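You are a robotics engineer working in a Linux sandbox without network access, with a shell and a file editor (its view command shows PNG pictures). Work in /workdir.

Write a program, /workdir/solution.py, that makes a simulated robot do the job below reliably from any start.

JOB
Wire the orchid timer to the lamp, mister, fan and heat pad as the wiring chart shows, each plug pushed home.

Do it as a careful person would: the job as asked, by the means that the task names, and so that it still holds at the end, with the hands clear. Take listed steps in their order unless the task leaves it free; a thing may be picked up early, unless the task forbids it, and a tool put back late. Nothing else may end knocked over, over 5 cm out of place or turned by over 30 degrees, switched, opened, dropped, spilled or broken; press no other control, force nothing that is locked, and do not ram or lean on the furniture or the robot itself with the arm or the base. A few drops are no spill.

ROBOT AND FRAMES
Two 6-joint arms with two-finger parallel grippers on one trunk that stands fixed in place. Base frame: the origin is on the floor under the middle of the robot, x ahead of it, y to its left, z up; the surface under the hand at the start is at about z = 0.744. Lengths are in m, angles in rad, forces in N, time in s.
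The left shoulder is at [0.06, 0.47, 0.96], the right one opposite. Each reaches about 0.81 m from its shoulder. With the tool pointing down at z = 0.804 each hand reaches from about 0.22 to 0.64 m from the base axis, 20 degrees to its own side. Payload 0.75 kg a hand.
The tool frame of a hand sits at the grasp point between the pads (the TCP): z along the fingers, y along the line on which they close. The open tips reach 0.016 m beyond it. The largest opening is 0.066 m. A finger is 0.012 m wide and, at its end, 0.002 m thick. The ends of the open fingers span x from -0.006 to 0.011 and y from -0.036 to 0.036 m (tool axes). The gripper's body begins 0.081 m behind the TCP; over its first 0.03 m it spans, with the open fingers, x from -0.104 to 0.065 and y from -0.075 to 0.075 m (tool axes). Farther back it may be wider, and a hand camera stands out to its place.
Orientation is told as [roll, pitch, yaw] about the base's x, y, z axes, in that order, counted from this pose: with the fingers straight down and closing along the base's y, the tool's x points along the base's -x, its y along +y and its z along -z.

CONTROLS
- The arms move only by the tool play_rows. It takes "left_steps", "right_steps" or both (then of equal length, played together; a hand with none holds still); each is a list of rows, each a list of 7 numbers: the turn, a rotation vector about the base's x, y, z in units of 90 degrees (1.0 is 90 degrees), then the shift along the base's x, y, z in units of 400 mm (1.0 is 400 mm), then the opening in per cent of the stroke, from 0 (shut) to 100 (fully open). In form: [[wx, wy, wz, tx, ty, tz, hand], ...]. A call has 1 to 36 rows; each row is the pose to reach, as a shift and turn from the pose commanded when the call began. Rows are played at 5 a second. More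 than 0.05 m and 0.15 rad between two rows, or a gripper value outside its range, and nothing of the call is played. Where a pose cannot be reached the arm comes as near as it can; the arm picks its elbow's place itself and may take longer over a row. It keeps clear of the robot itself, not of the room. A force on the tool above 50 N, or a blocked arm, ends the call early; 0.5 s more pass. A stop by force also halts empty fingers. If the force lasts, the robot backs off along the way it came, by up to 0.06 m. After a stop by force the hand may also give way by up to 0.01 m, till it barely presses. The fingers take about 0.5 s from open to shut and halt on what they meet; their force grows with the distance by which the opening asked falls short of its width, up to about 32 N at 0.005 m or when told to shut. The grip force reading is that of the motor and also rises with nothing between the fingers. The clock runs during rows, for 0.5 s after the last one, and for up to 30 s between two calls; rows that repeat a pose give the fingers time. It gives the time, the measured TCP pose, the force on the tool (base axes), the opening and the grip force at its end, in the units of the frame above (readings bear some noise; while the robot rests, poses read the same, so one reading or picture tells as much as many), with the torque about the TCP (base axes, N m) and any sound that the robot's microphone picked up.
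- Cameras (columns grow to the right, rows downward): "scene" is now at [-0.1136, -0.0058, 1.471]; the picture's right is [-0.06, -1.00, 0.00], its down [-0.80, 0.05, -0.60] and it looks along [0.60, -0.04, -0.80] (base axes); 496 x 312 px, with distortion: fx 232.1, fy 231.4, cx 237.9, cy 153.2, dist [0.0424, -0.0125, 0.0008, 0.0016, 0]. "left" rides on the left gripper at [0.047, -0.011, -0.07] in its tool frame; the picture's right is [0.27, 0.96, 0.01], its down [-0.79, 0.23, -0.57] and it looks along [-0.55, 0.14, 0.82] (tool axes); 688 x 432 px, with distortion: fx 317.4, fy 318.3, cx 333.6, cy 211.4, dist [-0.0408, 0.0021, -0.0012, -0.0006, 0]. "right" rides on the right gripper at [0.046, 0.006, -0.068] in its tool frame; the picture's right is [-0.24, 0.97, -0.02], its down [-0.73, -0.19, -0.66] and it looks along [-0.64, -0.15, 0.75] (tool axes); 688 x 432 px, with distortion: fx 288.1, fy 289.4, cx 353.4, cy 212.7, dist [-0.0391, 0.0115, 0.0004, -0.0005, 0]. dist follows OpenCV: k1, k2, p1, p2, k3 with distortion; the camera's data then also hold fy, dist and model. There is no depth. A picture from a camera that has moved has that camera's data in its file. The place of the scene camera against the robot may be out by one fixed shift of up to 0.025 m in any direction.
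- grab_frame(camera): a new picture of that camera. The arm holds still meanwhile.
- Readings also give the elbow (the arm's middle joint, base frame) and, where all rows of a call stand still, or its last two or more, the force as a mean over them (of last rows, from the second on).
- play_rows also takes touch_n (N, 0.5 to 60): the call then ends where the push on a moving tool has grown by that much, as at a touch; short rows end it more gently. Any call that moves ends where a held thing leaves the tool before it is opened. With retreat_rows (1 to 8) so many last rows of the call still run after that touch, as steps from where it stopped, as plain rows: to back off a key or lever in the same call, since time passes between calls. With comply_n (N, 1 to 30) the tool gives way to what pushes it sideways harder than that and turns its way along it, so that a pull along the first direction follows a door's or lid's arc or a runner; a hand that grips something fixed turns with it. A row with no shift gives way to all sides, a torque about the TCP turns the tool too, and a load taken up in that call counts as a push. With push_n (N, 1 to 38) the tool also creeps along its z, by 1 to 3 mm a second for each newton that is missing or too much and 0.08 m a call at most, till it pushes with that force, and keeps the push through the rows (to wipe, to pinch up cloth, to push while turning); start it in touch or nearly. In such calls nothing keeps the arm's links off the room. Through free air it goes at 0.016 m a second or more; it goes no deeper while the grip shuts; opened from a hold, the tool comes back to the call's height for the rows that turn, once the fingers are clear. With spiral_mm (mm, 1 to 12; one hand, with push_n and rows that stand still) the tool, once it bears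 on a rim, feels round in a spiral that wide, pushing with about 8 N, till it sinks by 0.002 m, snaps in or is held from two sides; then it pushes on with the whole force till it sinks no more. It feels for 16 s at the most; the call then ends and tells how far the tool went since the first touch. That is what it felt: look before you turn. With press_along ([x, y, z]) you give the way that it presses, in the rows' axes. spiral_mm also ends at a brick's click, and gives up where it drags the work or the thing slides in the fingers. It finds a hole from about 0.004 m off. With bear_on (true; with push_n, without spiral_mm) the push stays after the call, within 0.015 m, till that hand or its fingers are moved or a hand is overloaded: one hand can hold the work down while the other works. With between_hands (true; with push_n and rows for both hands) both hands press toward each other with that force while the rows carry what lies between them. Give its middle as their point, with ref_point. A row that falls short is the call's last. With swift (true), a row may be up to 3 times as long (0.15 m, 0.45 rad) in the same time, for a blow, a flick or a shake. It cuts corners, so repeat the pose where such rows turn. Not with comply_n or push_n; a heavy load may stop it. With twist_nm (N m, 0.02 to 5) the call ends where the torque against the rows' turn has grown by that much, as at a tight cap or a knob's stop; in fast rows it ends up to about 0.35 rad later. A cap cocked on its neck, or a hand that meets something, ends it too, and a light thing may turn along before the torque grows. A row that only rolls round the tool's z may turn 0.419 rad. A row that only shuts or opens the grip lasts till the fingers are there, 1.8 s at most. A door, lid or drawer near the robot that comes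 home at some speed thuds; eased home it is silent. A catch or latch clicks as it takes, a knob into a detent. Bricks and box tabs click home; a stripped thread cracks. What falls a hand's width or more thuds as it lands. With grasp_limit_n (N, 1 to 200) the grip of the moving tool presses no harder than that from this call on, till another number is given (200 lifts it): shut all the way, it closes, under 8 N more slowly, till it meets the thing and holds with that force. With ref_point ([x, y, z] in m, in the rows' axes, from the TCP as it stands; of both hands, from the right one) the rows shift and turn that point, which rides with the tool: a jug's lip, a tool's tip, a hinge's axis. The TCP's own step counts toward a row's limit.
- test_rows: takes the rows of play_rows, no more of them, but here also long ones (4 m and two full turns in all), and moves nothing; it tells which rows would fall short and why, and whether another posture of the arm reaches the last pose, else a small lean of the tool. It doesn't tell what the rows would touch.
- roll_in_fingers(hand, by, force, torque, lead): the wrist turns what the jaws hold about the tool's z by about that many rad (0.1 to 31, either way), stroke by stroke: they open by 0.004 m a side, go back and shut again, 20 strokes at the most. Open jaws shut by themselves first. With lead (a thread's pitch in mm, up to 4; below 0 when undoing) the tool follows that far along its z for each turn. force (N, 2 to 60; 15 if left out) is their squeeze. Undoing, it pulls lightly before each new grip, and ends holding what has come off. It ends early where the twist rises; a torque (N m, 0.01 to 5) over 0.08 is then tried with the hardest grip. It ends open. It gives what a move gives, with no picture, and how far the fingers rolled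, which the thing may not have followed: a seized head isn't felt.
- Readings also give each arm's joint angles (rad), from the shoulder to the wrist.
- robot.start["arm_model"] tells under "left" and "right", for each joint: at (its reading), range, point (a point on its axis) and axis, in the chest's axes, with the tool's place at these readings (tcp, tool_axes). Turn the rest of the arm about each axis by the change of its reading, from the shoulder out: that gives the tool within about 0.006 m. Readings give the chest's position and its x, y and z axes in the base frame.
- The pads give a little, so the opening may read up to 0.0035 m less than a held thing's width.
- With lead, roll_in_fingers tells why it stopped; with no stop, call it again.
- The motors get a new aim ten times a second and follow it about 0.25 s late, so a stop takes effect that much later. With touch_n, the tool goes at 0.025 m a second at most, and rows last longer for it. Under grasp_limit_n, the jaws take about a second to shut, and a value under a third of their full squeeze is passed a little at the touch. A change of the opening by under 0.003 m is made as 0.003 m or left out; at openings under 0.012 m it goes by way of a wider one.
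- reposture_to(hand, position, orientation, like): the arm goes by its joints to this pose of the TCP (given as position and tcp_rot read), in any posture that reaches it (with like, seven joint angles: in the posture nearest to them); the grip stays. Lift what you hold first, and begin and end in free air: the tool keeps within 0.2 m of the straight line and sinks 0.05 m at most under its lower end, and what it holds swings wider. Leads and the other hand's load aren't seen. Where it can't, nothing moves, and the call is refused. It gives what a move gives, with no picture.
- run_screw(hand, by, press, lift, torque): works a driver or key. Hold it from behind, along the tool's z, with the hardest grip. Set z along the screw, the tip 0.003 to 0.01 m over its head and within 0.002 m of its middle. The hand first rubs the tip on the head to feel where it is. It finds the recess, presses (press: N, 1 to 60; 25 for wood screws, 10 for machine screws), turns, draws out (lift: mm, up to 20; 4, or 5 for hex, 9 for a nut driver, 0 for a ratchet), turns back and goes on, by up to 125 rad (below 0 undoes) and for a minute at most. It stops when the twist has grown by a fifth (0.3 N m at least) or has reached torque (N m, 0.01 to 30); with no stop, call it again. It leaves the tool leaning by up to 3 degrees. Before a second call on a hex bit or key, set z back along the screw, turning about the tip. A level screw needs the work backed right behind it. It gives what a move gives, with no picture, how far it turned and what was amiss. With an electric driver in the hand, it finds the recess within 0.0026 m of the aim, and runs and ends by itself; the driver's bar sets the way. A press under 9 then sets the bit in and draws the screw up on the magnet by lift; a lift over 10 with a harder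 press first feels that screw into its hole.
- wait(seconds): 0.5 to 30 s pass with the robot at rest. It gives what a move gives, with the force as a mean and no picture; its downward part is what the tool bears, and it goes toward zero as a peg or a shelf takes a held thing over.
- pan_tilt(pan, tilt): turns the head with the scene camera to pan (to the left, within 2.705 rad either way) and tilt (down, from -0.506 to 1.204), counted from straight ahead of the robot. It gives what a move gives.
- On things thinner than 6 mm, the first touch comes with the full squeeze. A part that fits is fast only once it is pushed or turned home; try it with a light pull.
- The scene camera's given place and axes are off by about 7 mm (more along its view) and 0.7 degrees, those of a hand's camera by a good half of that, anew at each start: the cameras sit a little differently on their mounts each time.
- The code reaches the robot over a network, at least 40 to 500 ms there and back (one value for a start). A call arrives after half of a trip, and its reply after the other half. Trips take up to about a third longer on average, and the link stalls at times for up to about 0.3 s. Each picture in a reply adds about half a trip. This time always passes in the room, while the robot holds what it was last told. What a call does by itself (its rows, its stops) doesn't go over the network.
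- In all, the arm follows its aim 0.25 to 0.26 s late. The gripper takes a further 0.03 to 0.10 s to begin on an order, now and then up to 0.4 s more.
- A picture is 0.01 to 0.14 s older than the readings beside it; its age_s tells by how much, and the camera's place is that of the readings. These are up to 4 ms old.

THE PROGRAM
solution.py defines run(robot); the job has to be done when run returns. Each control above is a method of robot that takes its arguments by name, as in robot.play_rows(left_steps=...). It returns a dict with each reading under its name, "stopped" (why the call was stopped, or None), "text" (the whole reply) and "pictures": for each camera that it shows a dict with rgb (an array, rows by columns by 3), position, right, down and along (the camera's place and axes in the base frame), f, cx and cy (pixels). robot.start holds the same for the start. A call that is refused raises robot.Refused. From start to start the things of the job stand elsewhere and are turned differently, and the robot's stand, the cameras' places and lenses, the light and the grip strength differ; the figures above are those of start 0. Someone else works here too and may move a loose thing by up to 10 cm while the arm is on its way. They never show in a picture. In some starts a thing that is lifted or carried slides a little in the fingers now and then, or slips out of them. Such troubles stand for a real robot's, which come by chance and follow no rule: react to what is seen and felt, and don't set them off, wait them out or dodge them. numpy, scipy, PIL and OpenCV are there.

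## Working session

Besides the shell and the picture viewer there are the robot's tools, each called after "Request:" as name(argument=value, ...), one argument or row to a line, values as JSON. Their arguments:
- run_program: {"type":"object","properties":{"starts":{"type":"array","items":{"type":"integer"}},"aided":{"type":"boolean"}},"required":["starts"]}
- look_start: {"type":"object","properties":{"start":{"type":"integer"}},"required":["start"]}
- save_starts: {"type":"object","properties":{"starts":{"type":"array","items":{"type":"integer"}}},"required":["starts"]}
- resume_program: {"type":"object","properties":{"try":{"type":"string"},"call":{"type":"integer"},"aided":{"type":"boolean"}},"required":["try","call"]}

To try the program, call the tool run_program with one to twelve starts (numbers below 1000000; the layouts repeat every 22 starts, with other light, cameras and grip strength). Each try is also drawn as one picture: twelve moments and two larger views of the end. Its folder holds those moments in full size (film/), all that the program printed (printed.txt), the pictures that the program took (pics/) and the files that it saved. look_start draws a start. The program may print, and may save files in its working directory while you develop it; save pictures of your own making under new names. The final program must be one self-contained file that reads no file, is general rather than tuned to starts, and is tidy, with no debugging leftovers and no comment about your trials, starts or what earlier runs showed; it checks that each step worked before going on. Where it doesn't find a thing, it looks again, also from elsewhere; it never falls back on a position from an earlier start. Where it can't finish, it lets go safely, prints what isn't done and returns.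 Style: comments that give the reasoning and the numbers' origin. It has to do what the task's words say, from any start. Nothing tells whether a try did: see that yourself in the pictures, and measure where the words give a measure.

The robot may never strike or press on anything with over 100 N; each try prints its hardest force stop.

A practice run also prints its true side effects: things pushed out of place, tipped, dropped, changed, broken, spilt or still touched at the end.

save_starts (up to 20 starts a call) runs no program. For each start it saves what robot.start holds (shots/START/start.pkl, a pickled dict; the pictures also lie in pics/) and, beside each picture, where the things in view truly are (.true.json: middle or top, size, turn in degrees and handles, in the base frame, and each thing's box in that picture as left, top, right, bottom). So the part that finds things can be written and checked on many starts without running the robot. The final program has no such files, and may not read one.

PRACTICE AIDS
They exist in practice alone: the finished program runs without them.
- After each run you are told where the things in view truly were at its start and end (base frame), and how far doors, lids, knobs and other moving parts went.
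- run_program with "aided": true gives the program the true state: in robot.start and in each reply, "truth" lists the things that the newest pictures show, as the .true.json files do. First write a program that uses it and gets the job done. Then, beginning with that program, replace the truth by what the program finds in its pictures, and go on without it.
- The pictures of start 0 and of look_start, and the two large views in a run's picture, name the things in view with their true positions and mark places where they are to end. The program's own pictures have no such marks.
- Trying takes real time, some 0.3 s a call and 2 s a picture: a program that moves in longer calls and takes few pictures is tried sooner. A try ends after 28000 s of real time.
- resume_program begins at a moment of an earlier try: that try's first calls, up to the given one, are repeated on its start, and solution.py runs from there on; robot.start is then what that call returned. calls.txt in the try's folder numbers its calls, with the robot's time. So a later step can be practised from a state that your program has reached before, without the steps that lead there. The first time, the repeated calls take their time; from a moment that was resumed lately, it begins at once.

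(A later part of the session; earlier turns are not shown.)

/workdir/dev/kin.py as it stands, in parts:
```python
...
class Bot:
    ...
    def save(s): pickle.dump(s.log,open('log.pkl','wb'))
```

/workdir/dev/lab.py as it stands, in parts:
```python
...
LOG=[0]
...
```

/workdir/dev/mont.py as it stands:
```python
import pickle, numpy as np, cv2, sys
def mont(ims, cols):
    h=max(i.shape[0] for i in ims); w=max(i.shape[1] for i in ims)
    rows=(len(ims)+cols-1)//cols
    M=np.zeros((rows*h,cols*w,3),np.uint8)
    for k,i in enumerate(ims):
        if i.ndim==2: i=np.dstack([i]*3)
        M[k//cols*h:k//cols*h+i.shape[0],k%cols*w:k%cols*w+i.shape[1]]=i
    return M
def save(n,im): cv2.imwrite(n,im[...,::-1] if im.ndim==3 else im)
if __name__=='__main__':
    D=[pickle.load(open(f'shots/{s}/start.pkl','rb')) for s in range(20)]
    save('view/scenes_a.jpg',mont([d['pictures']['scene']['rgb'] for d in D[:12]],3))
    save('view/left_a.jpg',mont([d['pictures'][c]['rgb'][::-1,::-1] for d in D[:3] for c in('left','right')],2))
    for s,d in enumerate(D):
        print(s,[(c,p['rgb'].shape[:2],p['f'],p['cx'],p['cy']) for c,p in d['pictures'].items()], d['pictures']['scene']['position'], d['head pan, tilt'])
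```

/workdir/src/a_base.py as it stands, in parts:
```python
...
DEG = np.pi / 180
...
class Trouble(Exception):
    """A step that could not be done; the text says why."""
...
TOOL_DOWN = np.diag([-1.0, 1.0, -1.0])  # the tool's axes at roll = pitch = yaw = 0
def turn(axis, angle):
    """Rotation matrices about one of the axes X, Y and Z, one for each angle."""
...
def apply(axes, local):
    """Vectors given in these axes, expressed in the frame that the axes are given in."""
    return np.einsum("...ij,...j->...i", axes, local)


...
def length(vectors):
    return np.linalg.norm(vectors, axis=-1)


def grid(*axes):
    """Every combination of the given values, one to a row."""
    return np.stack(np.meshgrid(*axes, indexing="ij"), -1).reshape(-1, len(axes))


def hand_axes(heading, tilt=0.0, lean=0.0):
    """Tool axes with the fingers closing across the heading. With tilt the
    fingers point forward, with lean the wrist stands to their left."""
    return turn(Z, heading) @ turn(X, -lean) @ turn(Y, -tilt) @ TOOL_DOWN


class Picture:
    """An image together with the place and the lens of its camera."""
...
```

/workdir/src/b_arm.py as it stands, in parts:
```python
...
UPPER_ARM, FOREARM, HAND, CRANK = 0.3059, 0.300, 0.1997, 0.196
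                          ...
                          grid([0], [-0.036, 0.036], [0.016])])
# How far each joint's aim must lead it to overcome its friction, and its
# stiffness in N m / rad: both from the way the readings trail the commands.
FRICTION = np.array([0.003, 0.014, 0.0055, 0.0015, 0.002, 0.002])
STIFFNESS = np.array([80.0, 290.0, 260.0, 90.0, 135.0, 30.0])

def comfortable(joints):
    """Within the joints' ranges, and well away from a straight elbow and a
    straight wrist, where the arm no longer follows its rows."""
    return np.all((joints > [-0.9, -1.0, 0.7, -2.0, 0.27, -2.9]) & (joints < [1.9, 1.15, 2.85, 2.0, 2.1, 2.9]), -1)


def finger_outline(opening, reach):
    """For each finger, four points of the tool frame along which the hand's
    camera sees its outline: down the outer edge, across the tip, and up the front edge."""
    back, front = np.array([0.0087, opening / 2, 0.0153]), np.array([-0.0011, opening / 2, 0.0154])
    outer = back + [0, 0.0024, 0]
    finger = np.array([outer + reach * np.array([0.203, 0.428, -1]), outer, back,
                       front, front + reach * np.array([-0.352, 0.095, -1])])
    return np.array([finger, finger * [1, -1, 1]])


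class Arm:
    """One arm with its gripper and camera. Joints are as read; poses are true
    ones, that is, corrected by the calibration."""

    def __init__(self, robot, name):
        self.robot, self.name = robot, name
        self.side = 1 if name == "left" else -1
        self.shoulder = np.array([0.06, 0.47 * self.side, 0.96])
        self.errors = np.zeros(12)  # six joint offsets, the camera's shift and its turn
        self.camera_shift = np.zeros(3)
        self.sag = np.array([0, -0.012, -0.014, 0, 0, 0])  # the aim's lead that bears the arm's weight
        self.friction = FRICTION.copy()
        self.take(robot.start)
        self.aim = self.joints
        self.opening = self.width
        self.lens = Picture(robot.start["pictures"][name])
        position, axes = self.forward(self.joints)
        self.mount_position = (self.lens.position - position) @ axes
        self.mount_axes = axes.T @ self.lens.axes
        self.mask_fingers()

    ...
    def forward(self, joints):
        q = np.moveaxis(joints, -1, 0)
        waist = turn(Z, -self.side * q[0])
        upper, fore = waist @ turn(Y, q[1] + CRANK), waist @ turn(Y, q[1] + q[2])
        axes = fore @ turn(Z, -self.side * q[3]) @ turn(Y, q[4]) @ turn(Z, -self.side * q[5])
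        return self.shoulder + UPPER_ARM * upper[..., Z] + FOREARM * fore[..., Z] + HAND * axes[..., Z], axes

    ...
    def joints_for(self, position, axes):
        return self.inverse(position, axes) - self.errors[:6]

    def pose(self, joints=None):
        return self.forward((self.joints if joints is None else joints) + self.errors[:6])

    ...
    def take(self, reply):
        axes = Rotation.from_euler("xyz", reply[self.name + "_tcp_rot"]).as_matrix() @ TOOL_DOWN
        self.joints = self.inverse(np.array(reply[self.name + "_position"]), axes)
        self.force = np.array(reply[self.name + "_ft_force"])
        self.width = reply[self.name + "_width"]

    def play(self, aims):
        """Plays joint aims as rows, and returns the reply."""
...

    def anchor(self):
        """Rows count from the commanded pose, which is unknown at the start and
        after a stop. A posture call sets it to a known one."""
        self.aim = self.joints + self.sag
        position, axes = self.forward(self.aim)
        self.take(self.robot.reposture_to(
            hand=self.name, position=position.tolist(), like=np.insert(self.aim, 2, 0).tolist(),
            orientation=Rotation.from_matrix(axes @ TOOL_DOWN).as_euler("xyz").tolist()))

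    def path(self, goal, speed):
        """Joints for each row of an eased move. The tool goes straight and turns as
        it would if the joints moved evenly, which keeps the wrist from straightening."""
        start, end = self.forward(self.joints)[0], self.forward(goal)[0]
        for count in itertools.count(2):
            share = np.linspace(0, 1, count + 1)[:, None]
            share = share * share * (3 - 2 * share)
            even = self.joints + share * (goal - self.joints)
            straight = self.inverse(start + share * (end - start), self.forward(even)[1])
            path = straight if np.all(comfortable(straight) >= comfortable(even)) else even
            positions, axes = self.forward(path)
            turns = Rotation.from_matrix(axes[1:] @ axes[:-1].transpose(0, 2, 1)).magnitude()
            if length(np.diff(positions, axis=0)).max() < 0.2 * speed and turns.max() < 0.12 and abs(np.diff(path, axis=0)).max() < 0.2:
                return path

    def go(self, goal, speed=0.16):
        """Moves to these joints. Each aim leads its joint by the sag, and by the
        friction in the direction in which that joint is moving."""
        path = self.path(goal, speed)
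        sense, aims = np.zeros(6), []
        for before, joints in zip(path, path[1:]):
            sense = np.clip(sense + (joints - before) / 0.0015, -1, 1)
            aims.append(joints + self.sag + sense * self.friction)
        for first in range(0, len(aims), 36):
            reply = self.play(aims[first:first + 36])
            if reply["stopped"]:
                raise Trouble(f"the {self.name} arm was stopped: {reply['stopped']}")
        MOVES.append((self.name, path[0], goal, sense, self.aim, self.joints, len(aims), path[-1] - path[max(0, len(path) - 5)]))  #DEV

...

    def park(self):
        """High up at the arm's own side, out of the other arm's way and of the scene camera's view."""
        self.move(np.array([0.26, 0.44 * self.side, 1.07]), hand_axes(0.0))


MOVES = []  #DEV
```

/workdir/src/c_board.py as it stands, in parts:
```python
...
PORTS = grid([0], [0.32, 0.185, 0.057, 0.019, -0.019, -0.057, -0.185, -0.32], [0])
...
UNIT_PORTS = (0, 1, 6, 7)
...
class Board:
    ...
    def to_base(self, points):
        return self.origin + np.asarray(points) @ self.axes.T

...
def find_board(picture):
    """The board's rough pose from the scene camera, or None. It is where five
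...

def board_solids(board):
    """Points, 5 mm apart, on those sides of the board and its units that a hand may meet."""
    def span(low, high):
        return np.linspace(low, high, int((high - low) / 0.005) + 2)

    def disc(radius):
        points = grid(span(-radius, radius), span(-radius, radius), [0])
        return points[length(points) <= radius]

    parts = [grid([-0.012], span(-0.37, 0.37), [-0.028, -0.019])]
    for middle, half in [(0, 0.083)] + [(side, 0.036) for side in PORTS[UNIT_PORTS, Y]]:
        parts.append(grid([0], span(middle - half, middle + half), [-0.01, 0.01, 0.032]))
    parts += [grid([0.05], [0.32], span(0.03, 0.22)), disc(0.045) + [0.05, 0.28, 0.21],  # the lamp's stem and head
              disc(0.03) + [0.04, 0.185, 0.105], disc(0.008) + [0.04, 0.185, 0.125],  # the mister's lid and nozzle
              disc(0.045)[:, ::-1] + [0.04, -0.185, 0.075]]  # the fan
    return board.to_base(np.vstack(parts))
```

View /workdir/view/a.png

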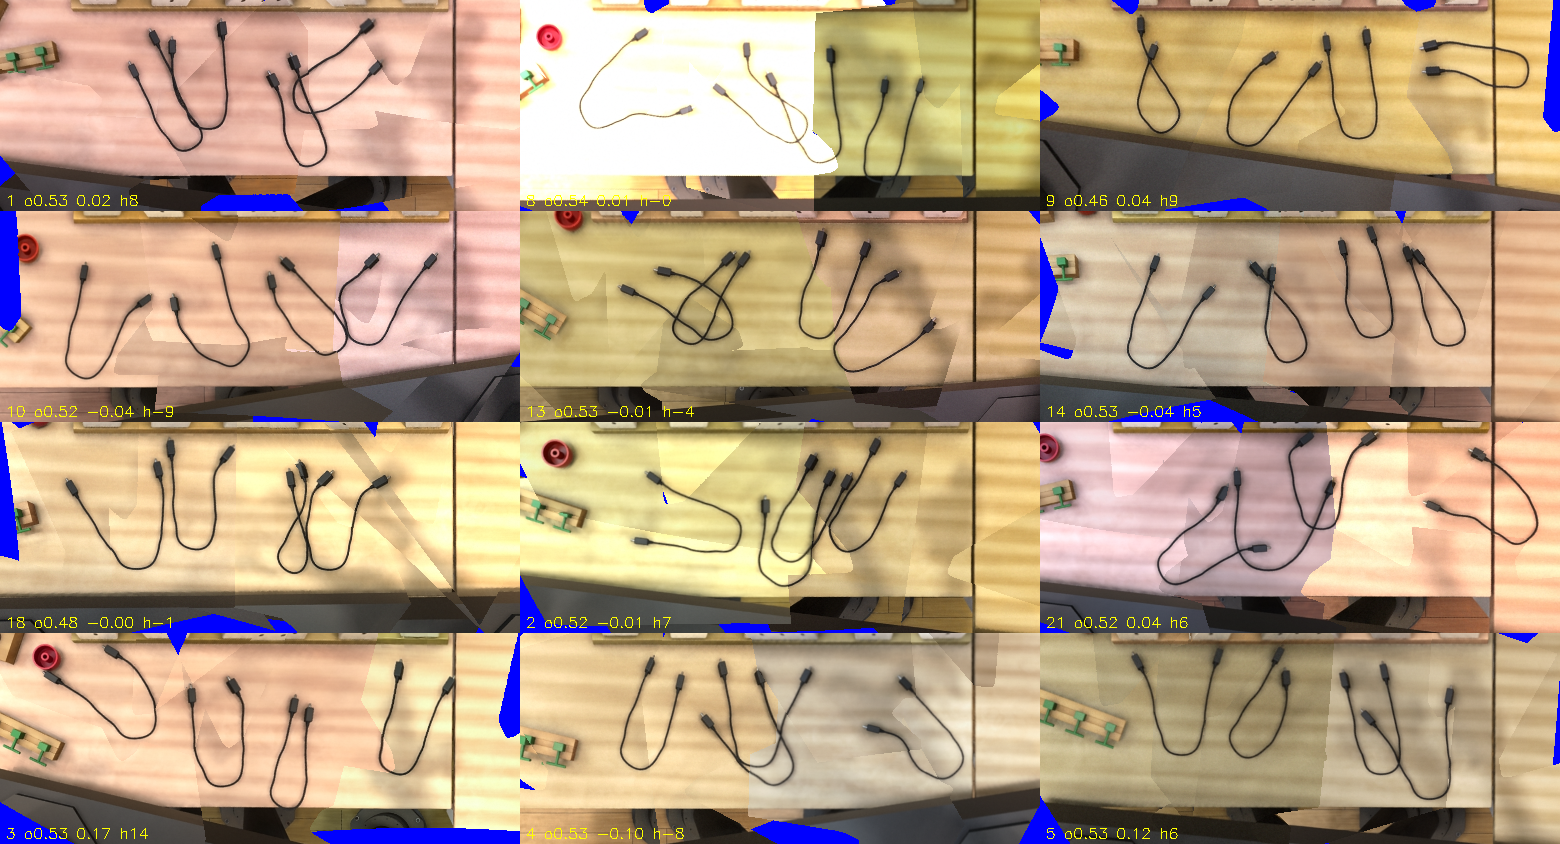

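```bash
cd /workdir && python3 - <<'E'
exec(open('dev/lab.py').read())
r='runs/008_start0/pics/'
ims=[cv2.imread(r+n+'.png')[::-1,::-1,::-1] for n in('066_right','073_right','098_right','103_right','207_left','213_left')]
save('view/a.png',mont(ims,2))
E
sed -n 1,75p runs/008_start0/printed.txt | cut -c1-220
```

```text
time: 4.4
left_position: [0.2998, 0.4002, 1.0491]
left_tcp_rot: [-0.003, 0.005, 0.001]
left_ft_force: [2.5, -0.8, 3.6]
left_moment: [0.0, 0.21, -0.01]
left_width: 0.066
left_finger_force: 0.0
left_joint angles: [0.278, -0.356, 0.0, 1.97, 0.005, 1.532, 0.279]
left_elbow: [0.013, 0.4831, 1.2618]
right_position: [0.3219, -0.2668, 1.0729]
right_tcp_rot: [-0.011, 0.01, 0.002]
right_ft_force: [-1.3, -0.5, -0.9]
right_moment: [0.13, -0.19, 0.0]
right_width: 0.066
right_finger_force: 0.1
right_joint angles: [0.66, -0.082, 0.0, 1.625, 0.0, 1.614, 0.658]
right_elbow: [0.0871, -0.449, 1.2641]
chest position: [-0.0, 0.0002, 0.96]
chest axes: [[1.0, 0.0, 0.0], [0.0, 1.0, 0.0], [0.0, 0.0, 1.0]]
head pan, tilt: [-0.061, 0.932]
time: 7.3
left_position: [0.2997, 0.4003, 1.0487]
left_tcp_rot: [-0.003, 0.005, 0.001]
left_ft_force: [3.7, 0.7, 3.9]
left_moment: [0.01, 0.23, -0.01]
left_width: 0.066
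left_finger_force: 0.1
left_joint angles: [0.278, -0.356, 0.0, 1.972, 0.005, 1.532, 0.279]
left_elbow: [0.013, 0.4831, 1.2618]
right_position: [0.3003, -0.4001, 1.0476]
right_tcp_rot: [-0.003, 0.007, -0.002]
right_ft_force: [5.0, 1.2, 3.9]
right_moment: [0.05, 0.18, 0.02]
right_width: 0.066
right_finger_force: 0.0
right_joint angles: [0.284, -0.353, 0.0, 1.972, 0.0, 1.531, 0.284]
right_elbow: [0.014, -0.4829, 1.2619]
chest position: [-0.0, 0.0002, 0.96]
chest axes: [[1.0, 0.0, 0.0], [0.0, 1.0, 0.0], [0.0, 0.0, 1.0]]
head pan, tilt: [-0.061, 0.932]
  move 0 [ 0.3 -0.1 -2.4] [ 211.2  693.3  -49.9 -348.4 -762.3  916.3] [ 210.7  703.1  -57.3 -346.4 -755.2  916.3] [  3.4  -3.8 -13.1  -3.5  -9.1   2. ]
  move 0 [2.5 1.5 0.5] [   0.4  129.6   35.5  -74.2 -164.2   92.5] [   0.2  132.1   28.9  -74.1 -167.4   89. ] [ 1.4 -2.5  1.5 -2.8 -3.1  5.5]
  move 0 [1.4 0.6 2.8] [  0.2  48.9   7.1 -31.7 -44.6  41.2] [  0.9  43.9   3.4 -31.9 -39.   41.4] [  0.1   3.5   2.5  -2.5 -10.    3.9]
  move 1 [1.6 0.7 2.7] [-0.6  5.   3.6  0.3 -5.6 -0.2] [ 0.6 -0.2  1.9 -5.8 -3.9  5.9] [-2.2  6.7  2.8  5.2 -9.4 -4.4]
  move 2 [1.6 0.7 2.7] [-1.2  5.2  1.8  6.  -1.7 -6.1] [ -1.6  -0.6   0.3   6.5  -1.3 -10.1] [-1.8 10.4  3.6  4.6 -9.2 -1.1]
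  move 3 [1.6 0.7 2.7] [ 0.4  5.7  1.5 -0.5 -0.4  4. ] [-0.1 -0.1  0.2  0.  -0.4 -1. ] [ 1.5 13.9  4.4  2.3 -7.6  6.3]
  move 4 [1.5 0.5 2.7] [ 0.5  5.8  1.3 -0.5 -0.   5. ] [-0.5 -0.6  1.2 -0.2 -1.2 -2.1] [ 2.1 18.   3.3  2.4 -5.9 11.4]
grip 0.0122 32.3
  move 0 [-1.4  0.6 -5.3] [  29.9 -156.9   60.8   55.7   95.4  -36.4] [  32.8 -144.7   64.1   50.3   84.7  -15.5] [  0.3 -28.7   0.5  10.1   5.7 -14. ]
  move 0 [-1.2 -0.2 -2. ] [-127.7  -34.6   91.8  440.1 -265.3 -849.7] [-126.4  -29.7   90.5  435.4 -260.1 -842.5] [ -5.8 -28.8   3.2  12.7  -7.8 -12.8]
  move 0 [-3.8 -2.4 -4.5] [-21.2  50.7 -49.4  22.1  -9.1 -42.4] [-24.9  56.3 -39.8  32.1 -12.1 -54. ] [ -1.6  -0.4 -17.9   0.8  -2.7   1.8]
  move 1 [-0.  -0.3  0.2] [  3.7  -5.6  -9.6 -10.    3.   11.7] [  3.9  -6.3  -9.5 -15.    3.9  18.1] [  2.7 -29.5 -14.2   6.8  -0.8  -5.3]
  move 0 [-1.3 -0.4 -3.2] [-15.1  24.  -44.4  12.5  20.8 -26.8] [-16.7  30.3 -40.5  23.8  14.2 -37. ] [ -1.6  -4.1 -18.   -3.5   6.2   3.4]
  move 1 [0.9 1.  1.4] [  1.6  -6.3  -3.8 -11.3   6.6  10.2] [ 2.6 -7.6 -7.7 -9.2 10.1 13.5] [  2.8 -32.2 -12.6  -4.1   0.1   0.1]
  move 2 [0.9 0.9 0.1] [-1.   1.3  3.8 -2.1 -3.5 -3.3] [ 0.2  3.3  0.2 -2.  -3.3 -9.8] [-3.  -4.4  0.4 -3.4 -2.7  4. ]
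  move 3 [1.  0.4 2.9] [-1.2 -2.   3.6 -0.2 -0.1  6.6] [-0.9 -9.   4.6 -1.3 -1.6 11.3] [ -2.7 -27.9  -2.   -0.8   0.7   0.6]
  move 4 [-1.8 -0.6 -2.6] [-0.3  7.  -1.   1.2  1.5 -4.7] [ -0.7  11.5   1.3   4.    2.6 -12.1] [ -0.3  -3.2 -12.8  -3.4   0.2   5.9]
{'name': 'barrel plug', 'centre': [0.462, -0.315, 0.777], 'size': [0.013, 0.013, 0.046], 'yaw': 84.0, 'tilt': 89, 'foot_top_z': [0.769, 0.785]} [0.3609 0.4267 2.0185 0.063  0.4046 0.3991]
push 0 [-3.6  0.2  0.7] [ 1. -0. -6.] [0. 0.] [ -0. -30. -15.  -8.  -3.  10.] [[0.464, -0.314, 0.781], 83.0, 90]
push 0 [-3.  -0.5 -1.5] [-6. -3.  3.] [0. 0.] [ -4.  -3. -15.  -1.  -2.   1.] [[0.464, -0.315, 0.778], 83.0, 90]
push 1 [-1.6 -1.1 -1.2] [-0. -0. -7.] [0.2 0.7] [ -4. -27. -15.   3.  -7.  -6.] [[0.466, -0.315, 0.779], 83.0, 90]
push 2 [ 0.1 -0.2  0.1] [-8. -3. -1.] [0.5 1.3] [ -4. -12. -20.  -5.  -2.   1.] [[0.467, -0.315, 0.78], 83.0, 90]
push 4 [ 1.3  0.3 -0.4] [-12.  -4.   2.] [0.5 1.3] [-10.  -6. -22. -12.  -6.   5.] [[0.468, -0.314, 0.78], 83.0, 90]
push 6 [ 2.2  0.2 -0.7] [-16.  -6.   2.] [0.5 1.5] [-17.  -8. -23.  -5. -14.   2.] [[0.469, -0.315, 0.779], 83.0, 89]
push 8 [ 2.6  0.2 -0.6] [-13.  -2.  -2.] [0.4 1.8] [-23. -18. -28.  -4. -20.  -5.] [[0.469, -0.315, 0.779], 83.0, 89]
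push 10 [ 2.5  0.1 -0.4] [-14.  -1.  -3.] [0.4 2.1] [-30. -16. -34.   2. -20. -11.] [[0.47, -0.315, 0.779], 83.0, 90]
push 12 [ 3.4 -0.1 -0.7] [-18.  -3.   0.] [0.3 2.3] [-33. -13. -37.  -3. -18.  -4.] [[0.47, -0.315, 0.779], 83.0, 90]
push 14 [ 4.  -0.  -0.5] [-24.  -5.   0.] [0.4 2.7] [-37. -14. -38.  -9. -24.   1.] [[0.471, -0.315, 0.779], 83.0, 89]
push 17 [ 4.9 -0.2 -0.9] [-22.  -2.  -4.] [0.4 2.9] [-44. -19. -44. -10. -27.  -0.] [[0.472, -0.315, 0.779], 83.0, 90]
36 ['heard: snap']
push 20 [ 7.3 -0.3 -0.6] [-25.  -3.  -7.] [0.4 3.4] [-52. -24. -46.   5. -28. -13.] [[0.474, -0.315, 0.779], 83.0, 90]
push 23 [ 8.3 -0.1 -0.9] [-34.  -6.  -1.] [0.5 3.7] [-56. -21. -53. -18. -34.  16.] [[0.475, -0.316, 0.779], 84.0, 89]
push 26 [ 8.3 -0.3 -0.9] [-33.  -3.  -3.] [0.5 4.1] [-64. -26. -63.  -8. -35.   2.] [[0.475, -0.316, 0.779], 84.0, 89]
push 29 [ 8.3 -0.3 -1.1] [-37.  -5.  -3.] [0.6 4.6] [-72. -30. -63. -15. -47.   6.] [[0.475, -0.316, 0.779], 84.0, 89]
  move 0 [1.7 0.1 2.9] [   8.1 -161.8    6.1  -21.1  153.6   30.3] [   5.6 -165.5    1.2  -16.2  157.1   27.7] [  5.6 -29.7   3.1 -10.1  -2.9   9.6]
```

View /workdir/view/a.png

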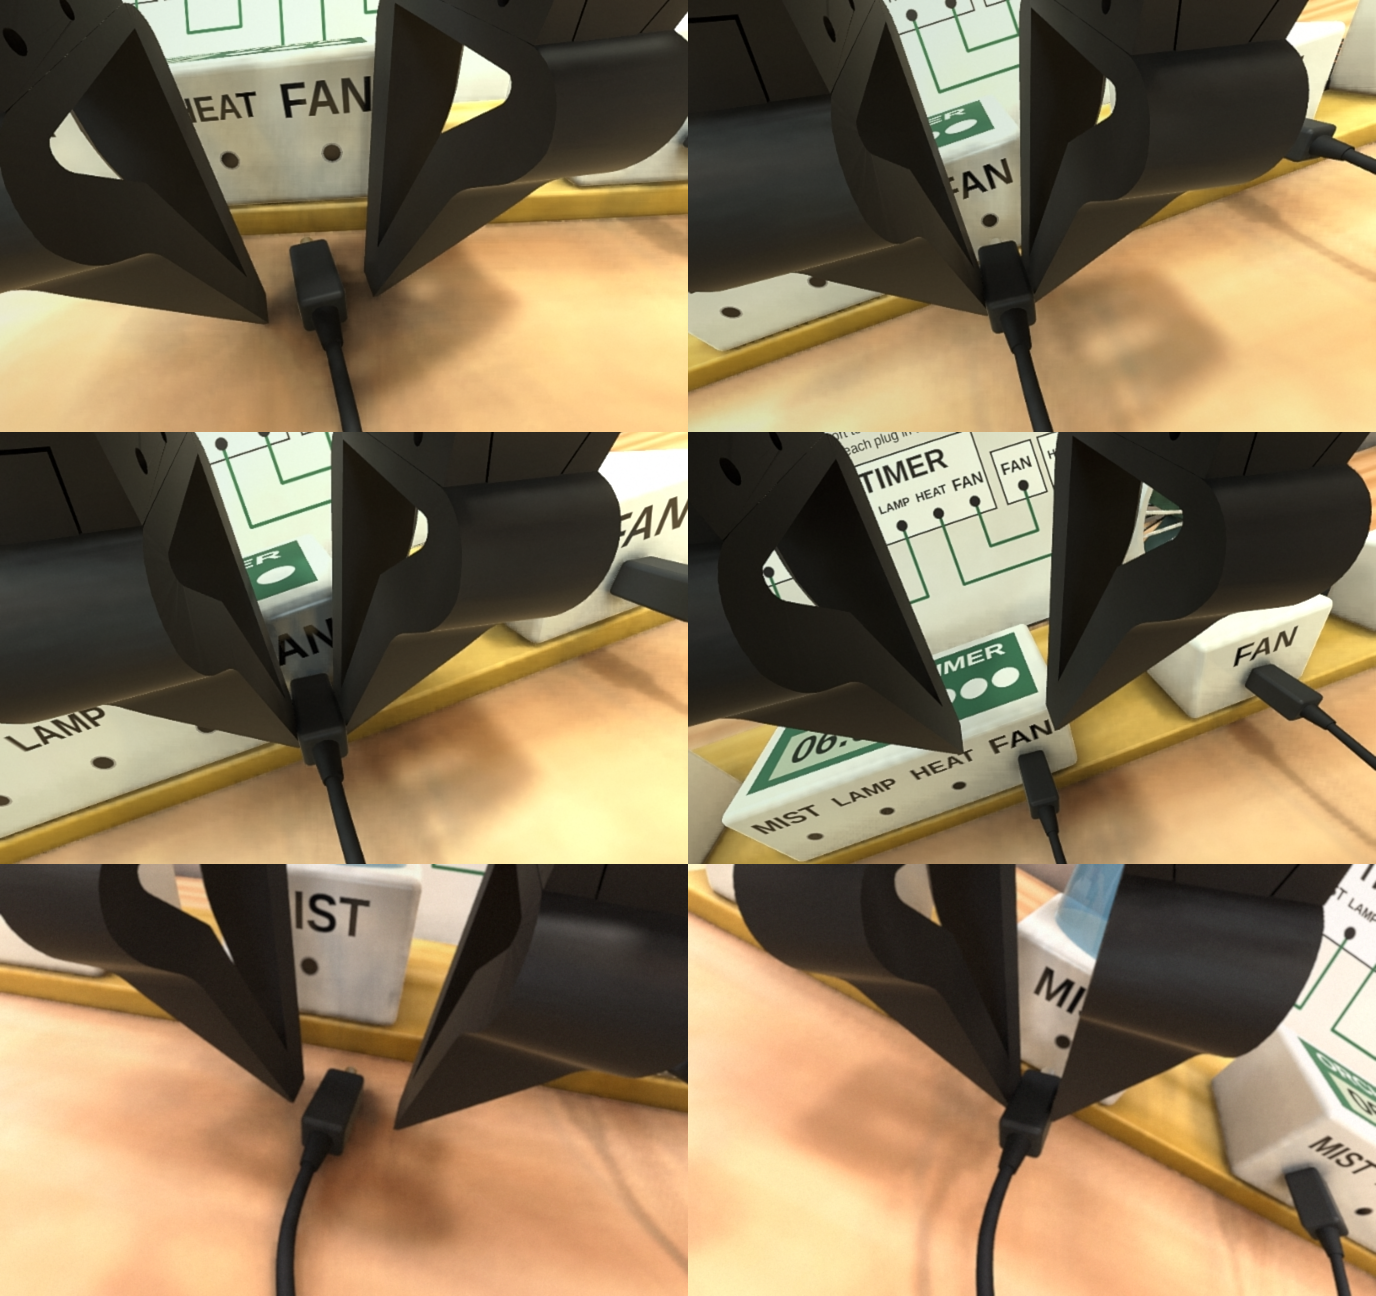

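```bash
cd /workdir && python3 - <<'E'
exec(open('dev/lab.py').read())
L=pickle.load(open('runs/008_start0/log.pkl','rb'))
for i,(n,k,r) in enumerate(L):
    if isinstance(r,str): print(i,r); continue
    t=[l for l in r['text'].split('\n') if not l.startswith(('left_','right_','chest','time','head'))]
    if n=='play_rows' and (t or 196<i<204):
        h='left' if 'left_steps' in k else 'right'
        print(i,h,np.array(k[h+'_steps'][-1])[:6]*[90,90,90,400,400,400],r[h+'_position'],r[h+'_ft_force'],t)
E
grep -n "snap" -B2 -A1 runs/008_start0/printed.txt | cut -c1-170 | sed -n 5,40p
```

```text
--
105-push 17 [ 5.6 -0.3 -0.7] [-22.  -4.  -4.] [0.6 3.4] [-65. -23. -35. -19. -24.   0.] [[0.485, -0.189, 0.78], 83.0, 89]
106-push 20 [ 7.7 -0.  -0.6] [-24.  -7.  -3.] [0.7 3.8] [-78. -22. -40. -19. -20.  -0.] [[0.487, -0.189, 0.78], 84.0, 89]
107:78 ['heard: snap']
108-push 23 [ 9.9 -0.1 -0.9] [-31.  -9.  -2.] [0.7 4.1] [-91. -25. -39. -22. -29.   2.] [[0.489, -0.189, 0.78], 84.0, 89]
--
140-push 14 [ 3.  -0.1 -0.5] [-27.  -2.   4.] [0.5 1.7] [-16. -12. -39.   0. -24.  -7.] [[0.458, -0.449, 0.779], 83.0, 89]
141-push 17 [ 4.4  0.2 -0. ] [-26.  -2.  -2.] [0.5 1.9] [-19. -18. -42.   0. -32. -10.] [[0.459, -0.449, 0.779], 83.0, 89]
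142:118 ['heard: snap']
143-push 20 [ 7.  -0.  -0.2] [-27.  -2.  -2.] [0.5 1.9] [-21. -18. -46.   1. -29. -11.] [[0.462, -0.45, 0.779], 83.0, 90]
--
177-push 17 [ 5.2 -0.1 -0.7] [-23.  -8.  -6.] [0.1 3.8] [-96. -28. -38. -23. -20.  -3.] [[0.497, -0.074, 0.78], 83.0, 89]
178-push 20 [ 6.8 -0.1 -0.8] [-27.  -9.  -3.] [0.2 4.2] [-112.  -24.  -38.  -25.  -21.   -2.] [[0.498, -0.074, 0.779], 83.0, 89]
179:160 ['heard: snap']
180-push 23 [ 9.9  0.1 -0.7] [-29. -10.  -4.] [0.2 4.6] [-127.  -28.  -36.  -23.  -23.    2.] [[0.502, -0.075, 0.779], 84.0, 89]
--
240-196 ['stops so far: 1']
241-push 17 [ 7.  -0.1 -0.6] [-29.  10.   0.] [-0.3  2.3] [-79. -15. -43. -18. -19.   3.] [[0.512, 0.053, 0.78], 84.0, 88]
242:197 ['heard: snap', 'stops so far: 1']
243-push 20 [10.   0.2 -0.7] [-28.   7.  -2.] [-0.3  2.7] [-91. -20. -43. -19. -19.  -1.] [[0.515, 0.052, 0.78], 84.0, 88]
```

```bash
cd /workdir && python3 - <<'E'
exec(open('dev/lab.py').read())
L=pickle.load(open('runs/008_start0/log.pkl','rb'))
print(L[200][0],L[200][1].keys())
for i,(n,k,r) in enumerate(L):
    if 158<i<166 or 196<i<204:
        h='left' if 'left_steps' in k else 'right'
        if h+'_steps' not in k: continue
        t=[l for l in r['text'].split('\n') if not l.startswith(('left_','right_','chest','time','head'))]
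        print(i,n,h,len(k[h+'_steps']),(np.array(k[h+'_steps'][-1])[:6]*[90,90,90,400,400,400]).round(1),r[h+'_position'],r[h+'_ft_force'],t)
E
sed -n 180,184p runs/008_start0/printed.txt | cut -c1-200;  sed -n 243,250p runs/008_start0/printed.txt | cut -c1-200
```

```text
play_rows:push dict_keys(['left_steps'])
159 play_rows:push right 2 [-0.2 -0.1 -0.7  7.2 -8.6 -1.9] [0.4961, -0.0757, 0.7879] [-27.6, -6.0, -3.2] ["right joints allow a turn about the tool's z of: [2.094, -3.84]"]
160 play_rows:push right 2 [ 0.1 -0.3 -1.   8.6 -8.   1.8] [0.4992, -0.0759, 0.7879] [-29.7, -7.4, -4.2] ["right joints allow a turn about the tool's z of: [2.094, -3.84]", 'heard: snap']
161 play_rows:push right 2 [ 0.2 -0.4 -0.9 10.3 -8.5  2.8] [0.4995, -0.0761, 0.7879] [-0.7, -2.3, 1.5] ["right joints allow a turn about the tool's z of: [2.269, -3.84]", 'stops so far: 1', 'stopped in row 2 (right hand): the arm was blocked; the commanded pose is now the measured one']
163 play_rows: right 2 [ 0.9 -1.2  0.2  4.3  3.7 14.9] [0.4994, -0.076, 0.7879] [4.7, 4.6, -4.7] ["right joints allow a turn about the tool's z of: [2.269, -3.84]", 'stops so far: 1']
164 play_rows: right 3 [0. 0. 0. 0. 0. 0.] [0.4986, -0.0748, 0.7886] [5.0, 4.8, -4.4] ["right joints allow a turn about the tool's z of: [2.269, -3.84]", 'stops so far: 1']
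165 play_rows:move0 right 5 [  0.3  -0.5  -0.1 -12.   -0.5  67.3] [0.4943, -0.0722, 0.8608] [9.3, 8.2, -3.5] ["right joints allow a turn about the tool's z of: [2.094, -3.84]", 'stops so far: 1']
197 play_rows:push left 2 [-0.2 -0.7  0.8  8.3  6.2  3.3] [0.5203, 0.059, 0.8021] [-27.0, 9.6, -2.2] ["left joints allow a turn about the tool's z of: [3.665, -2.443]", 'heard: snap', 'stops so far: 1']
198 play_rows:push left 2 [-0.2 -0.5  0.7  9.5  6.1  3.2] [0.5212, 0.0589, 0.8021] [-35.8, 14.5, -0.2] ["left joints allow a turn about the tool's z of: [3.665, -2.443]", 'stops so far: 1']
199 play_rows:push left 2 [-0.2 -0.6  0.8  7.6  6.2  3.3] [0.5214, 0.0588, 0.8021] [-41.3, 17.4, -0.4] ["left joints allow a turn about the tool's z of: [3.665, -2.443]", 'stops so far: 1']
200 play_rows:push left 2 [-0.5 -1.   0.8  7.9  5.6  7.2] [0.5233, 0.0592, 0.8023] [-36.4, 11.0, -3.4] ["left joints allow a turn about the tool's z of: [3.665, -2.443]", 'stops so far: 1']
202 play_rows: left 6 [  2.4   5.6  -7.1 -70.7 -56.4 -28.1] [0.5216, 0.0559, 0.8004] [0.8, 0.4, 2.9] ["left joints allow a turn about the tool's z of: [3.665, -2.443]", 'stops so far: 2', 'stopped in row 6 (left hand): the arm was blocked; the commanded pose is now the measured one']
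203 play_rows: left 3 [0. 0. 0. 0. 0. 0.] [0.521, 0.0562, 0.8] [-7.3, 5.2, 0.7] ["left joints allow a turn about the tool's z of: [3.665, -2.443]", 'stops so far: 2']
push 23 [ 9.9  0.1 -0.7] [-29. -10.  -4.] [0.2 4.6] [-127.  -28.  -36.  -23.  -23.    2.] [[0.502, -0.075, 0.779], 84.0, 89]
161 ['stops so far: 1', 'stopped in row 2 (right hand): the arm was blocked; the commanded pose is now the measured one']
push 26 [10.1 -0.  -0.9] [-0. -2.  2.] [0.2 4.9] [0. 0. 0. 0. 0. 0.] [[0.502, -0.075, 0.779], 84.0, 89]
163 ['stops so far: 1']
164 ['stops so far: 1']
push 20 [10.   0.2 -0.7] [-28.   7.  -2.] [-0.3  2.7] [-91. -20. -43. -19. -19.  -1.] [[0.515, 0.052, 0.78], 84.0, 88]
198 ['stops so far: 1']
push 23 [10.8  0.3 -0.7] [-37.  11.  -0.] [-0.4  3. ] [-107.  -18.  -52.  -16.  -25.    1.] [[0.516, 0.052, 0.78], 84.0, 88]
199 ['stops so far: 1']
push 26 [10.9  0.3 -0.8] [-43.  13.  -0.] [-0.5  3.3] [-120.  -21.  -54.  -21.  -35.    2.] [[0.516, 0.052, 0.78], 84.0, 88]
200 ['stops so far: 1']
push 29 [12.9  1.  -0.5] [-37.   7.  -3.] [-0.6  3.7] [-131.  -30.  -55.  -21.  -41.   -6.] [[0.516, 0.052, 0.78], 84.0, 88]
202 ['stops so far: 2', 'stopped in row 6 (left hand): the arm was blocked; the commanded pose is now the measured one']
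```

```bash
cd /workdir && sed -n 250,258p runs/008_start0/printed.txt | cut -c1-200; sed -n 200,205p runs/008_start0/calls.txt | cut -c1-250; sed -n 160,163p runs/008_start0/calls.txt | cut -c1-250; ls shots | wc -l
```

```text
202 ['stops so far: 2', 'stopped in row 6 (left hand): the arm was blocked; the commanded pose is now the measured one']
203 ['stops so far: 2']
204 ['stops so far: 2']
  move 0 [ 4.3 -4.7 11.7] [   9.4 -146.7   68.9  -24.8   32.4   21.3] [  12.7 -148.6   35.3  -35.2   49.9   32.8] [  0.8 -31.4  25.4  -1.1  -8.7  -0.4]
{'name': 'barrel plug', 'centre': [0.515, 0.051, 0.778], 'size': [0.013, 0.013, 0.046], 'yaw': 86.0, 'tilt': 93, 'foot_top_z': [0.769, 0.788]}
206 ['stops so far: 2']
208 ['stops so far: 2']
  move 0 [-0.2 -0.8  7.9] [ 383.8  832.6 -258.6 -294.  -635.6 1391. ] [ 392.8  818.6 -261.5 -311.9 -618.9 1396.6] [ -6.9  13.9   3.9  12.7 -22.4  -1.4]
209 ['stops so far: 2']
200 268.4 s play_rows
201 269.2 s grab_frame
202 271.7 s play_rows
203 273.0 s play_rows
204 274.8 s play_rows
205 275.0 s grab_frame
160 213.5 s play_rows
161 215.0 s play_rows
162 215.3 s grab_frame
163 216.5 s play_rows
40
```

```bash
cd /workdir && python3 - <<'E'
import re
s=open('src/b_arm.py').read()
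s=s.replace('''# How far each joint's aim must lead it to overcome its friction, and its
# stiffness in N m / rad: both from the way the readings trail the commands.
FRICTION = np.array([0.003, 0.014, 0.0055, 0.0015, 0.002, 0.002])
STIFFNESS''','''# Each joint's stiffness in N m / rad, from the way the readings trail the commands under a load.
STIFFNESS''')
s=s.replace('For each finger, four points','For each finger, five points')
s=s.replace('''

class Arm:''','''

def hand_clearance(position, axes, opening, points):
    """How far the nearest of these points is from the hand, for each of its poses.
    The hand is taken as three convex pieces, and the gap between the fingers as solid."""
    x, y, z = np.moveaxis((points - position[..., None, :]) @ axes, -1, 0)
    height, aside = 0.016 - z, abs(y)
    fingers = [-height, -0.081 - z, 0.92 * (aside - opening / 2 - 0.0024 - 0.428 * height),
               0.94 * (-0.0015 - 0.352 * height - x), 0.98 * (x - 0.010 - 0.203 * height)]
    body = [z + 0.055, -0.22 - z, aside - 0.075, -0.035 - x, x - 0.07]
    bracket = [z + 0.081, -0.16 - z, aside - 0.025, -0.104 - x, x]
    return np.min([np.max(piece, 0) for piece in (fingers, body, bracket)], (0, -1), initial=1.0)


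class Arm:''',1)
s=s.replace('''        self.sag = np.array([0, -0.012, -0.014, 0, 0, 0])  # the aim's lead that bears the arm's weight
        self.friction = FRICTION.copy()
''','''        self.trim = np.zeros((2, 6))  # what the leads were found to lack, for joints that fall and that rise
        self.sense = np.zeros(6)  # the way each joint last moved
''')
a=s.index('    def anchor(self):'); b=s.index('    def path(self')
s=s[:a]+'''    def lead(self, joints, sense):
        """By how much the aim must lead joints that move in this sense: by their sag
        and their friction. At shoulder and elbow both grow with the weight's lever."""
        position, axes = self.forward(joints)
        hand = length((position - 0.12 * axes[:, Z] - self.shoulder)[:2])
        elbow = UPPER_ARM * np.sin(joints[1] + CRANK)
        lever = np.array([0, 0.6 * hand + 0.4 * elbow, hand - elbow, 0, 0, 0])
        friction = [0.0027, 0.0039, 0.0024, 0.0025, 0.003, 0.0015] + lever * [0, 0.030, 0.0185, 0, 0, 0]
        trim = (self.trim[0] * (1 - sense) + self.trim[1] * (1 + sense)) / 2
        return lever * [0, -0.054, -0.027, 0, 0, 0] + sense * friction + trim

    def anchor(self):
        """Rows count from the commanded pose, which is unknown at the start.
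        A posture call sets it to a known one."""
        self.aim = self.joints + self.lead(self.joints, 0)
        position, axes = self.forward(self.aim)
        self.take(self.robot.reposture_to(
            hand=self.name, position=position.tolist(), like=np.insert(self.aim, 2, 0).tolist(),
            orientation=Rotation.from_matrix(axes @ TOOL_DOWN).as_euler("xyz").tolist()))

'''+s[b:]
a=s.index('    def go(self'); b=s.index('    def park(self')
s=s[:a]+'''    def aim_for(self, before, joints):
        """The aim that takes the joints on from one posture to the next."""
        self.sense = np.clip(self.sense + (joints - before) / 0.0008, -1, 1)
        return joints + self.lead(joints, self.sense)

    def go(self, goal, speed=0.16):
        path = self.path(goal, speed)
        aims = [self.aim_for(before, joints) for before, joints in zip(path, path[1:])]
        for first in range(0, len(aims), 36):
            reply = self.play(aims[first:first + 36])
            if reply["stopped"]:
                raise Trouble(f"the {self.name} arm was stopped: {reply['stopped']}")
        MOVES.append((self.name, path[0], goal, self.sense, self.aim, self.joints, len(aims), LOG[0]))  #DEV

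    def move(self, position, axes, speed=0.16):
        self.go(self.joints_for(position, axes), speed)

    def settle(self, position, axes, tolerance):
        """Moves gently to a pose in free air, and again while the readings miss it."""
        goal = self.joints_for(position, axes)
        for _ in range(5):
            self.go(goal, 0.06)
            self.trim += 0.3 * np.clip(goal - self.joints, -0.006, 0.006) * [self.sense == -1, self.sense == 1]
            if length(self.pose()[0] - position) < tolerance:
                break

    def grip(self, opening):
        self.opening = opening
        self.play([self.aim] * 3)

'''+s[b:]
open('src/b_arm.py','w').write(s)
s=open('src/c_board.py').read()
a=s.index('def board_solids')
s=s[:a]+'''def board_solids(board):
    """Points, 8 mm apart, on those sides of the board and its units that a hand may meet."""
    def span(low, high):
        return np.linspace(low, high, int((high - low) / 0.008) + 2)

    def ring(radius):
        return radius * turn(Z, span(0, 2 * np.pi * radius) / radius)[..., X]

    parts = [grid([-0.006], span(-0.37, 0.37), [-0.033, -0.021])]
    for middle, half in [(0, 0.083)] + [(side, 0.036) for side in PORTS[UNIT_PORTS, Y]]:
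        parts.append(grid([0], span(middle - half, middle + half), [-0.005, 0.012, 0.032]))
    parts += [ring(0.042) + centre for centre in grid([0.05], [0.25, 0.29], [0.16, 0.19, 0.22])]  # the lamp's head, however bent
    parts += [grid([0.05], [0.32], span(0.03, 0.22)),  # its stem
              ring(0.03) + [0.04, 0.185, 0.07], ring(0.03) + [0.04, 0.185, 0.105], ring(0.008) + [0.04, 0.185, 0.125],  # the mister
              ring(0.045)[:, ::-1] + [0.04, -0.185, 0.075]]  # the fan
    return board.to_base(np.vstack(parts))
'''
open('src/c_board.py','w').write(s)
E
cat > dev/p1.py <<'E'
exec(open('dev/lab.py').read())
def foot(t):
    d=np.stack([np.sin(t),0*t,np.cos(t)],-1)
    return np.array([0,0,.0105])+(0.0055*np.cos(t)+np.maximum(.011*np.sin(t),-.0015*np.sin(t)))[...,None]*d,d
class R0: pass
for s in range(22):
    R=R0(); R.start=pickle.load(open(f'shots/{s}/start.pkl','rb')); arms=[Arm(R,n) for n in('left','right')]; b=find_board(Picture(R.start['pictures']['scene'])); sol=board_solids(b)
    O=grid(np.arange(-5,41,2.5)*DEG,np.arange(-35,36,5)*DEG); A=hand_axes(b.heading,O[:,0],O[:,1]); f,d=foot(O[:,0]); c=f-.0066*d
    out=[]
    for port in range(8):
        nb=np.vstack([b.to_base(b.ports[p]+grid([-.004,-.013,-.026],[-.0075,.0075],[-.0075,.0075])) for p in range(8) if p!=port])
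        pos=b.to_base(b.ports[port]+[-.0128,0,0])-apply(A,c); cl=hand_clearance(pos,A,.019,sol); cn=hand_clearance(pos,A,.019,nb); t=''
        for a in arms:
            ok=comfortable(a.joints_for(pos,A))&comfortable(a.joints_for(pos+b.axes@[-.03,0,.03],A))&(cl>.003)
            ok2=ok&(cn>.001)
            if ok.any(): t+=a.name[0]+('%d..%d'%(O[ok2,0].min()/DEG,O[ok2,0].max()/DEG) if ok2.any() else 'X')
        out.append(t or 'NONE')
    print(s,b.origin[:2].round(2),round(b.heading/DEG),' '.join(out))
E
python3 dev/p1.py
```

```text
0 [ 0.54 -0.14] -6 l14..40 l27..40r20..40 l35..40r10..40 r10..40 r10..40 r10..40 r20..40 r12..40
1 [0.51 0.03] 7 l14..40 l17..40 l10..40r25..40 l10..40r14..40 l12..40r12..40 l14..40r10..40 r20..40 r12..40
2 [ 0.52 -0.03] 7 l14..40 l17..40 l10..40r14..40 l12..40r12..40 l14..40r10..40 lXr10..40 r20..40 r12..40
3 [0.53 0.17] 14 l14..40 l17..40 l10..40 l10..40 l10..40 l10..40 l20..40r20..40 r12..40
4 [ 0.55 -0.11] -9 l14..40 l27..40 l27..40r12..40 r10..40 r10..40 r10..40 r20..40 r12..40
5 [0.55 0.13] 6 l14..40 l17..40 l10..40 l10..40 l10..40 l10..40r29..40 l22..40r20..40 r12..40
6 [ 0.54 -0.19] -14 l14..40 l29..40r17..40 r10..40 r10..40 r10..40 r10..40 r20..40 r12..40
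7 [ 0.55 -0.02] 2 l14..40 l17..40 l10..40r20..40 l12..40r14..40 l22..40r12..40 lXr10..40 r20..40 r12..40
8 [0.52 0.01] 0 l14..40 l17..40 l10..40r22..40 l10..40r12..40 l12..40r12..40 l17..40r10..40 r20..40 r12..40
9 [0.49 0.04] 8 l14..40 l17..40 l10..40r20..40 l10..40r12..40 l10..40r12..40 l12..40r10..40 r20..40 r12..40
10 [ 0.53 -0.04] -8 l14..40 l17..40 l10..40r14..40 l12..40r12..40 l20..40r10..40 l35..40r10..40 r20..40 r12..40
11 [0.51 0.01] 0 l14..40 l17..40 l10..40r17..40 l10..40r12..40 l12..40r10..40 l17..40r10..40 r20..40 r12..40
12 [0.52 0.02] 10 l14..40 l17..40 l10..40r22..40 l10..40r14..40 l12..40r12..40 l17..40r10..40 r20..40 r12..40
13 [0.54 0.04] -5 l14..40 l17..40 l10..40 l10..40r25..40 l12..40r12..40 l14..40r10..40 r20..40 r12..40
14 [ 0.55 -0.02] 4 l14..40 l17..40 l10..40r17..40 l12..40r12..40 l22..40r12..40 lXr10..40 r20..40 r12..40
15 [0.58 0.04] 0 l14..40 l17..40 l10..40 l12..40rX l14..40r25..40 l22..40r17..40 r20..40 r12..40
16 [ 0.56 -0.02] 4 l14..40 l17..40 l10..40r22..40 l12..40r14..40 l29..40r12..40 r10..40 r20..40 r12..40
17 [ 0.54 -0.  ] 9 l14..40 l17..40 l10..40r20..40 l12..40r14..40 l14..40r12..40 lXr10..40 r20..40 r12..40
18 [0.51 0.02] -1 l14..40 l17..40 l10..40r22..40 l10..40r12..40 l12..40r12..40 l14..40r10..40 r20..40 r12..40
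19 [ 0.53 -0.11] -7 l14..40 l25..40 l20..40r10..40 l35..40r10..40 r10..40 r10..40 r20..40 r12..40
20 [0.5  0.01] 1 l14..40 l17..40 l10..40r17..40 l10..40r12..40 l12..40r10..40 l14..40r10..40 r20..40 r12..40
21 [0.55 0.07] 6 l14..40 l17..40 l10..40 l10..40rX l12..40r25..40 l12..40r17..40 r20..40 r12..40
```

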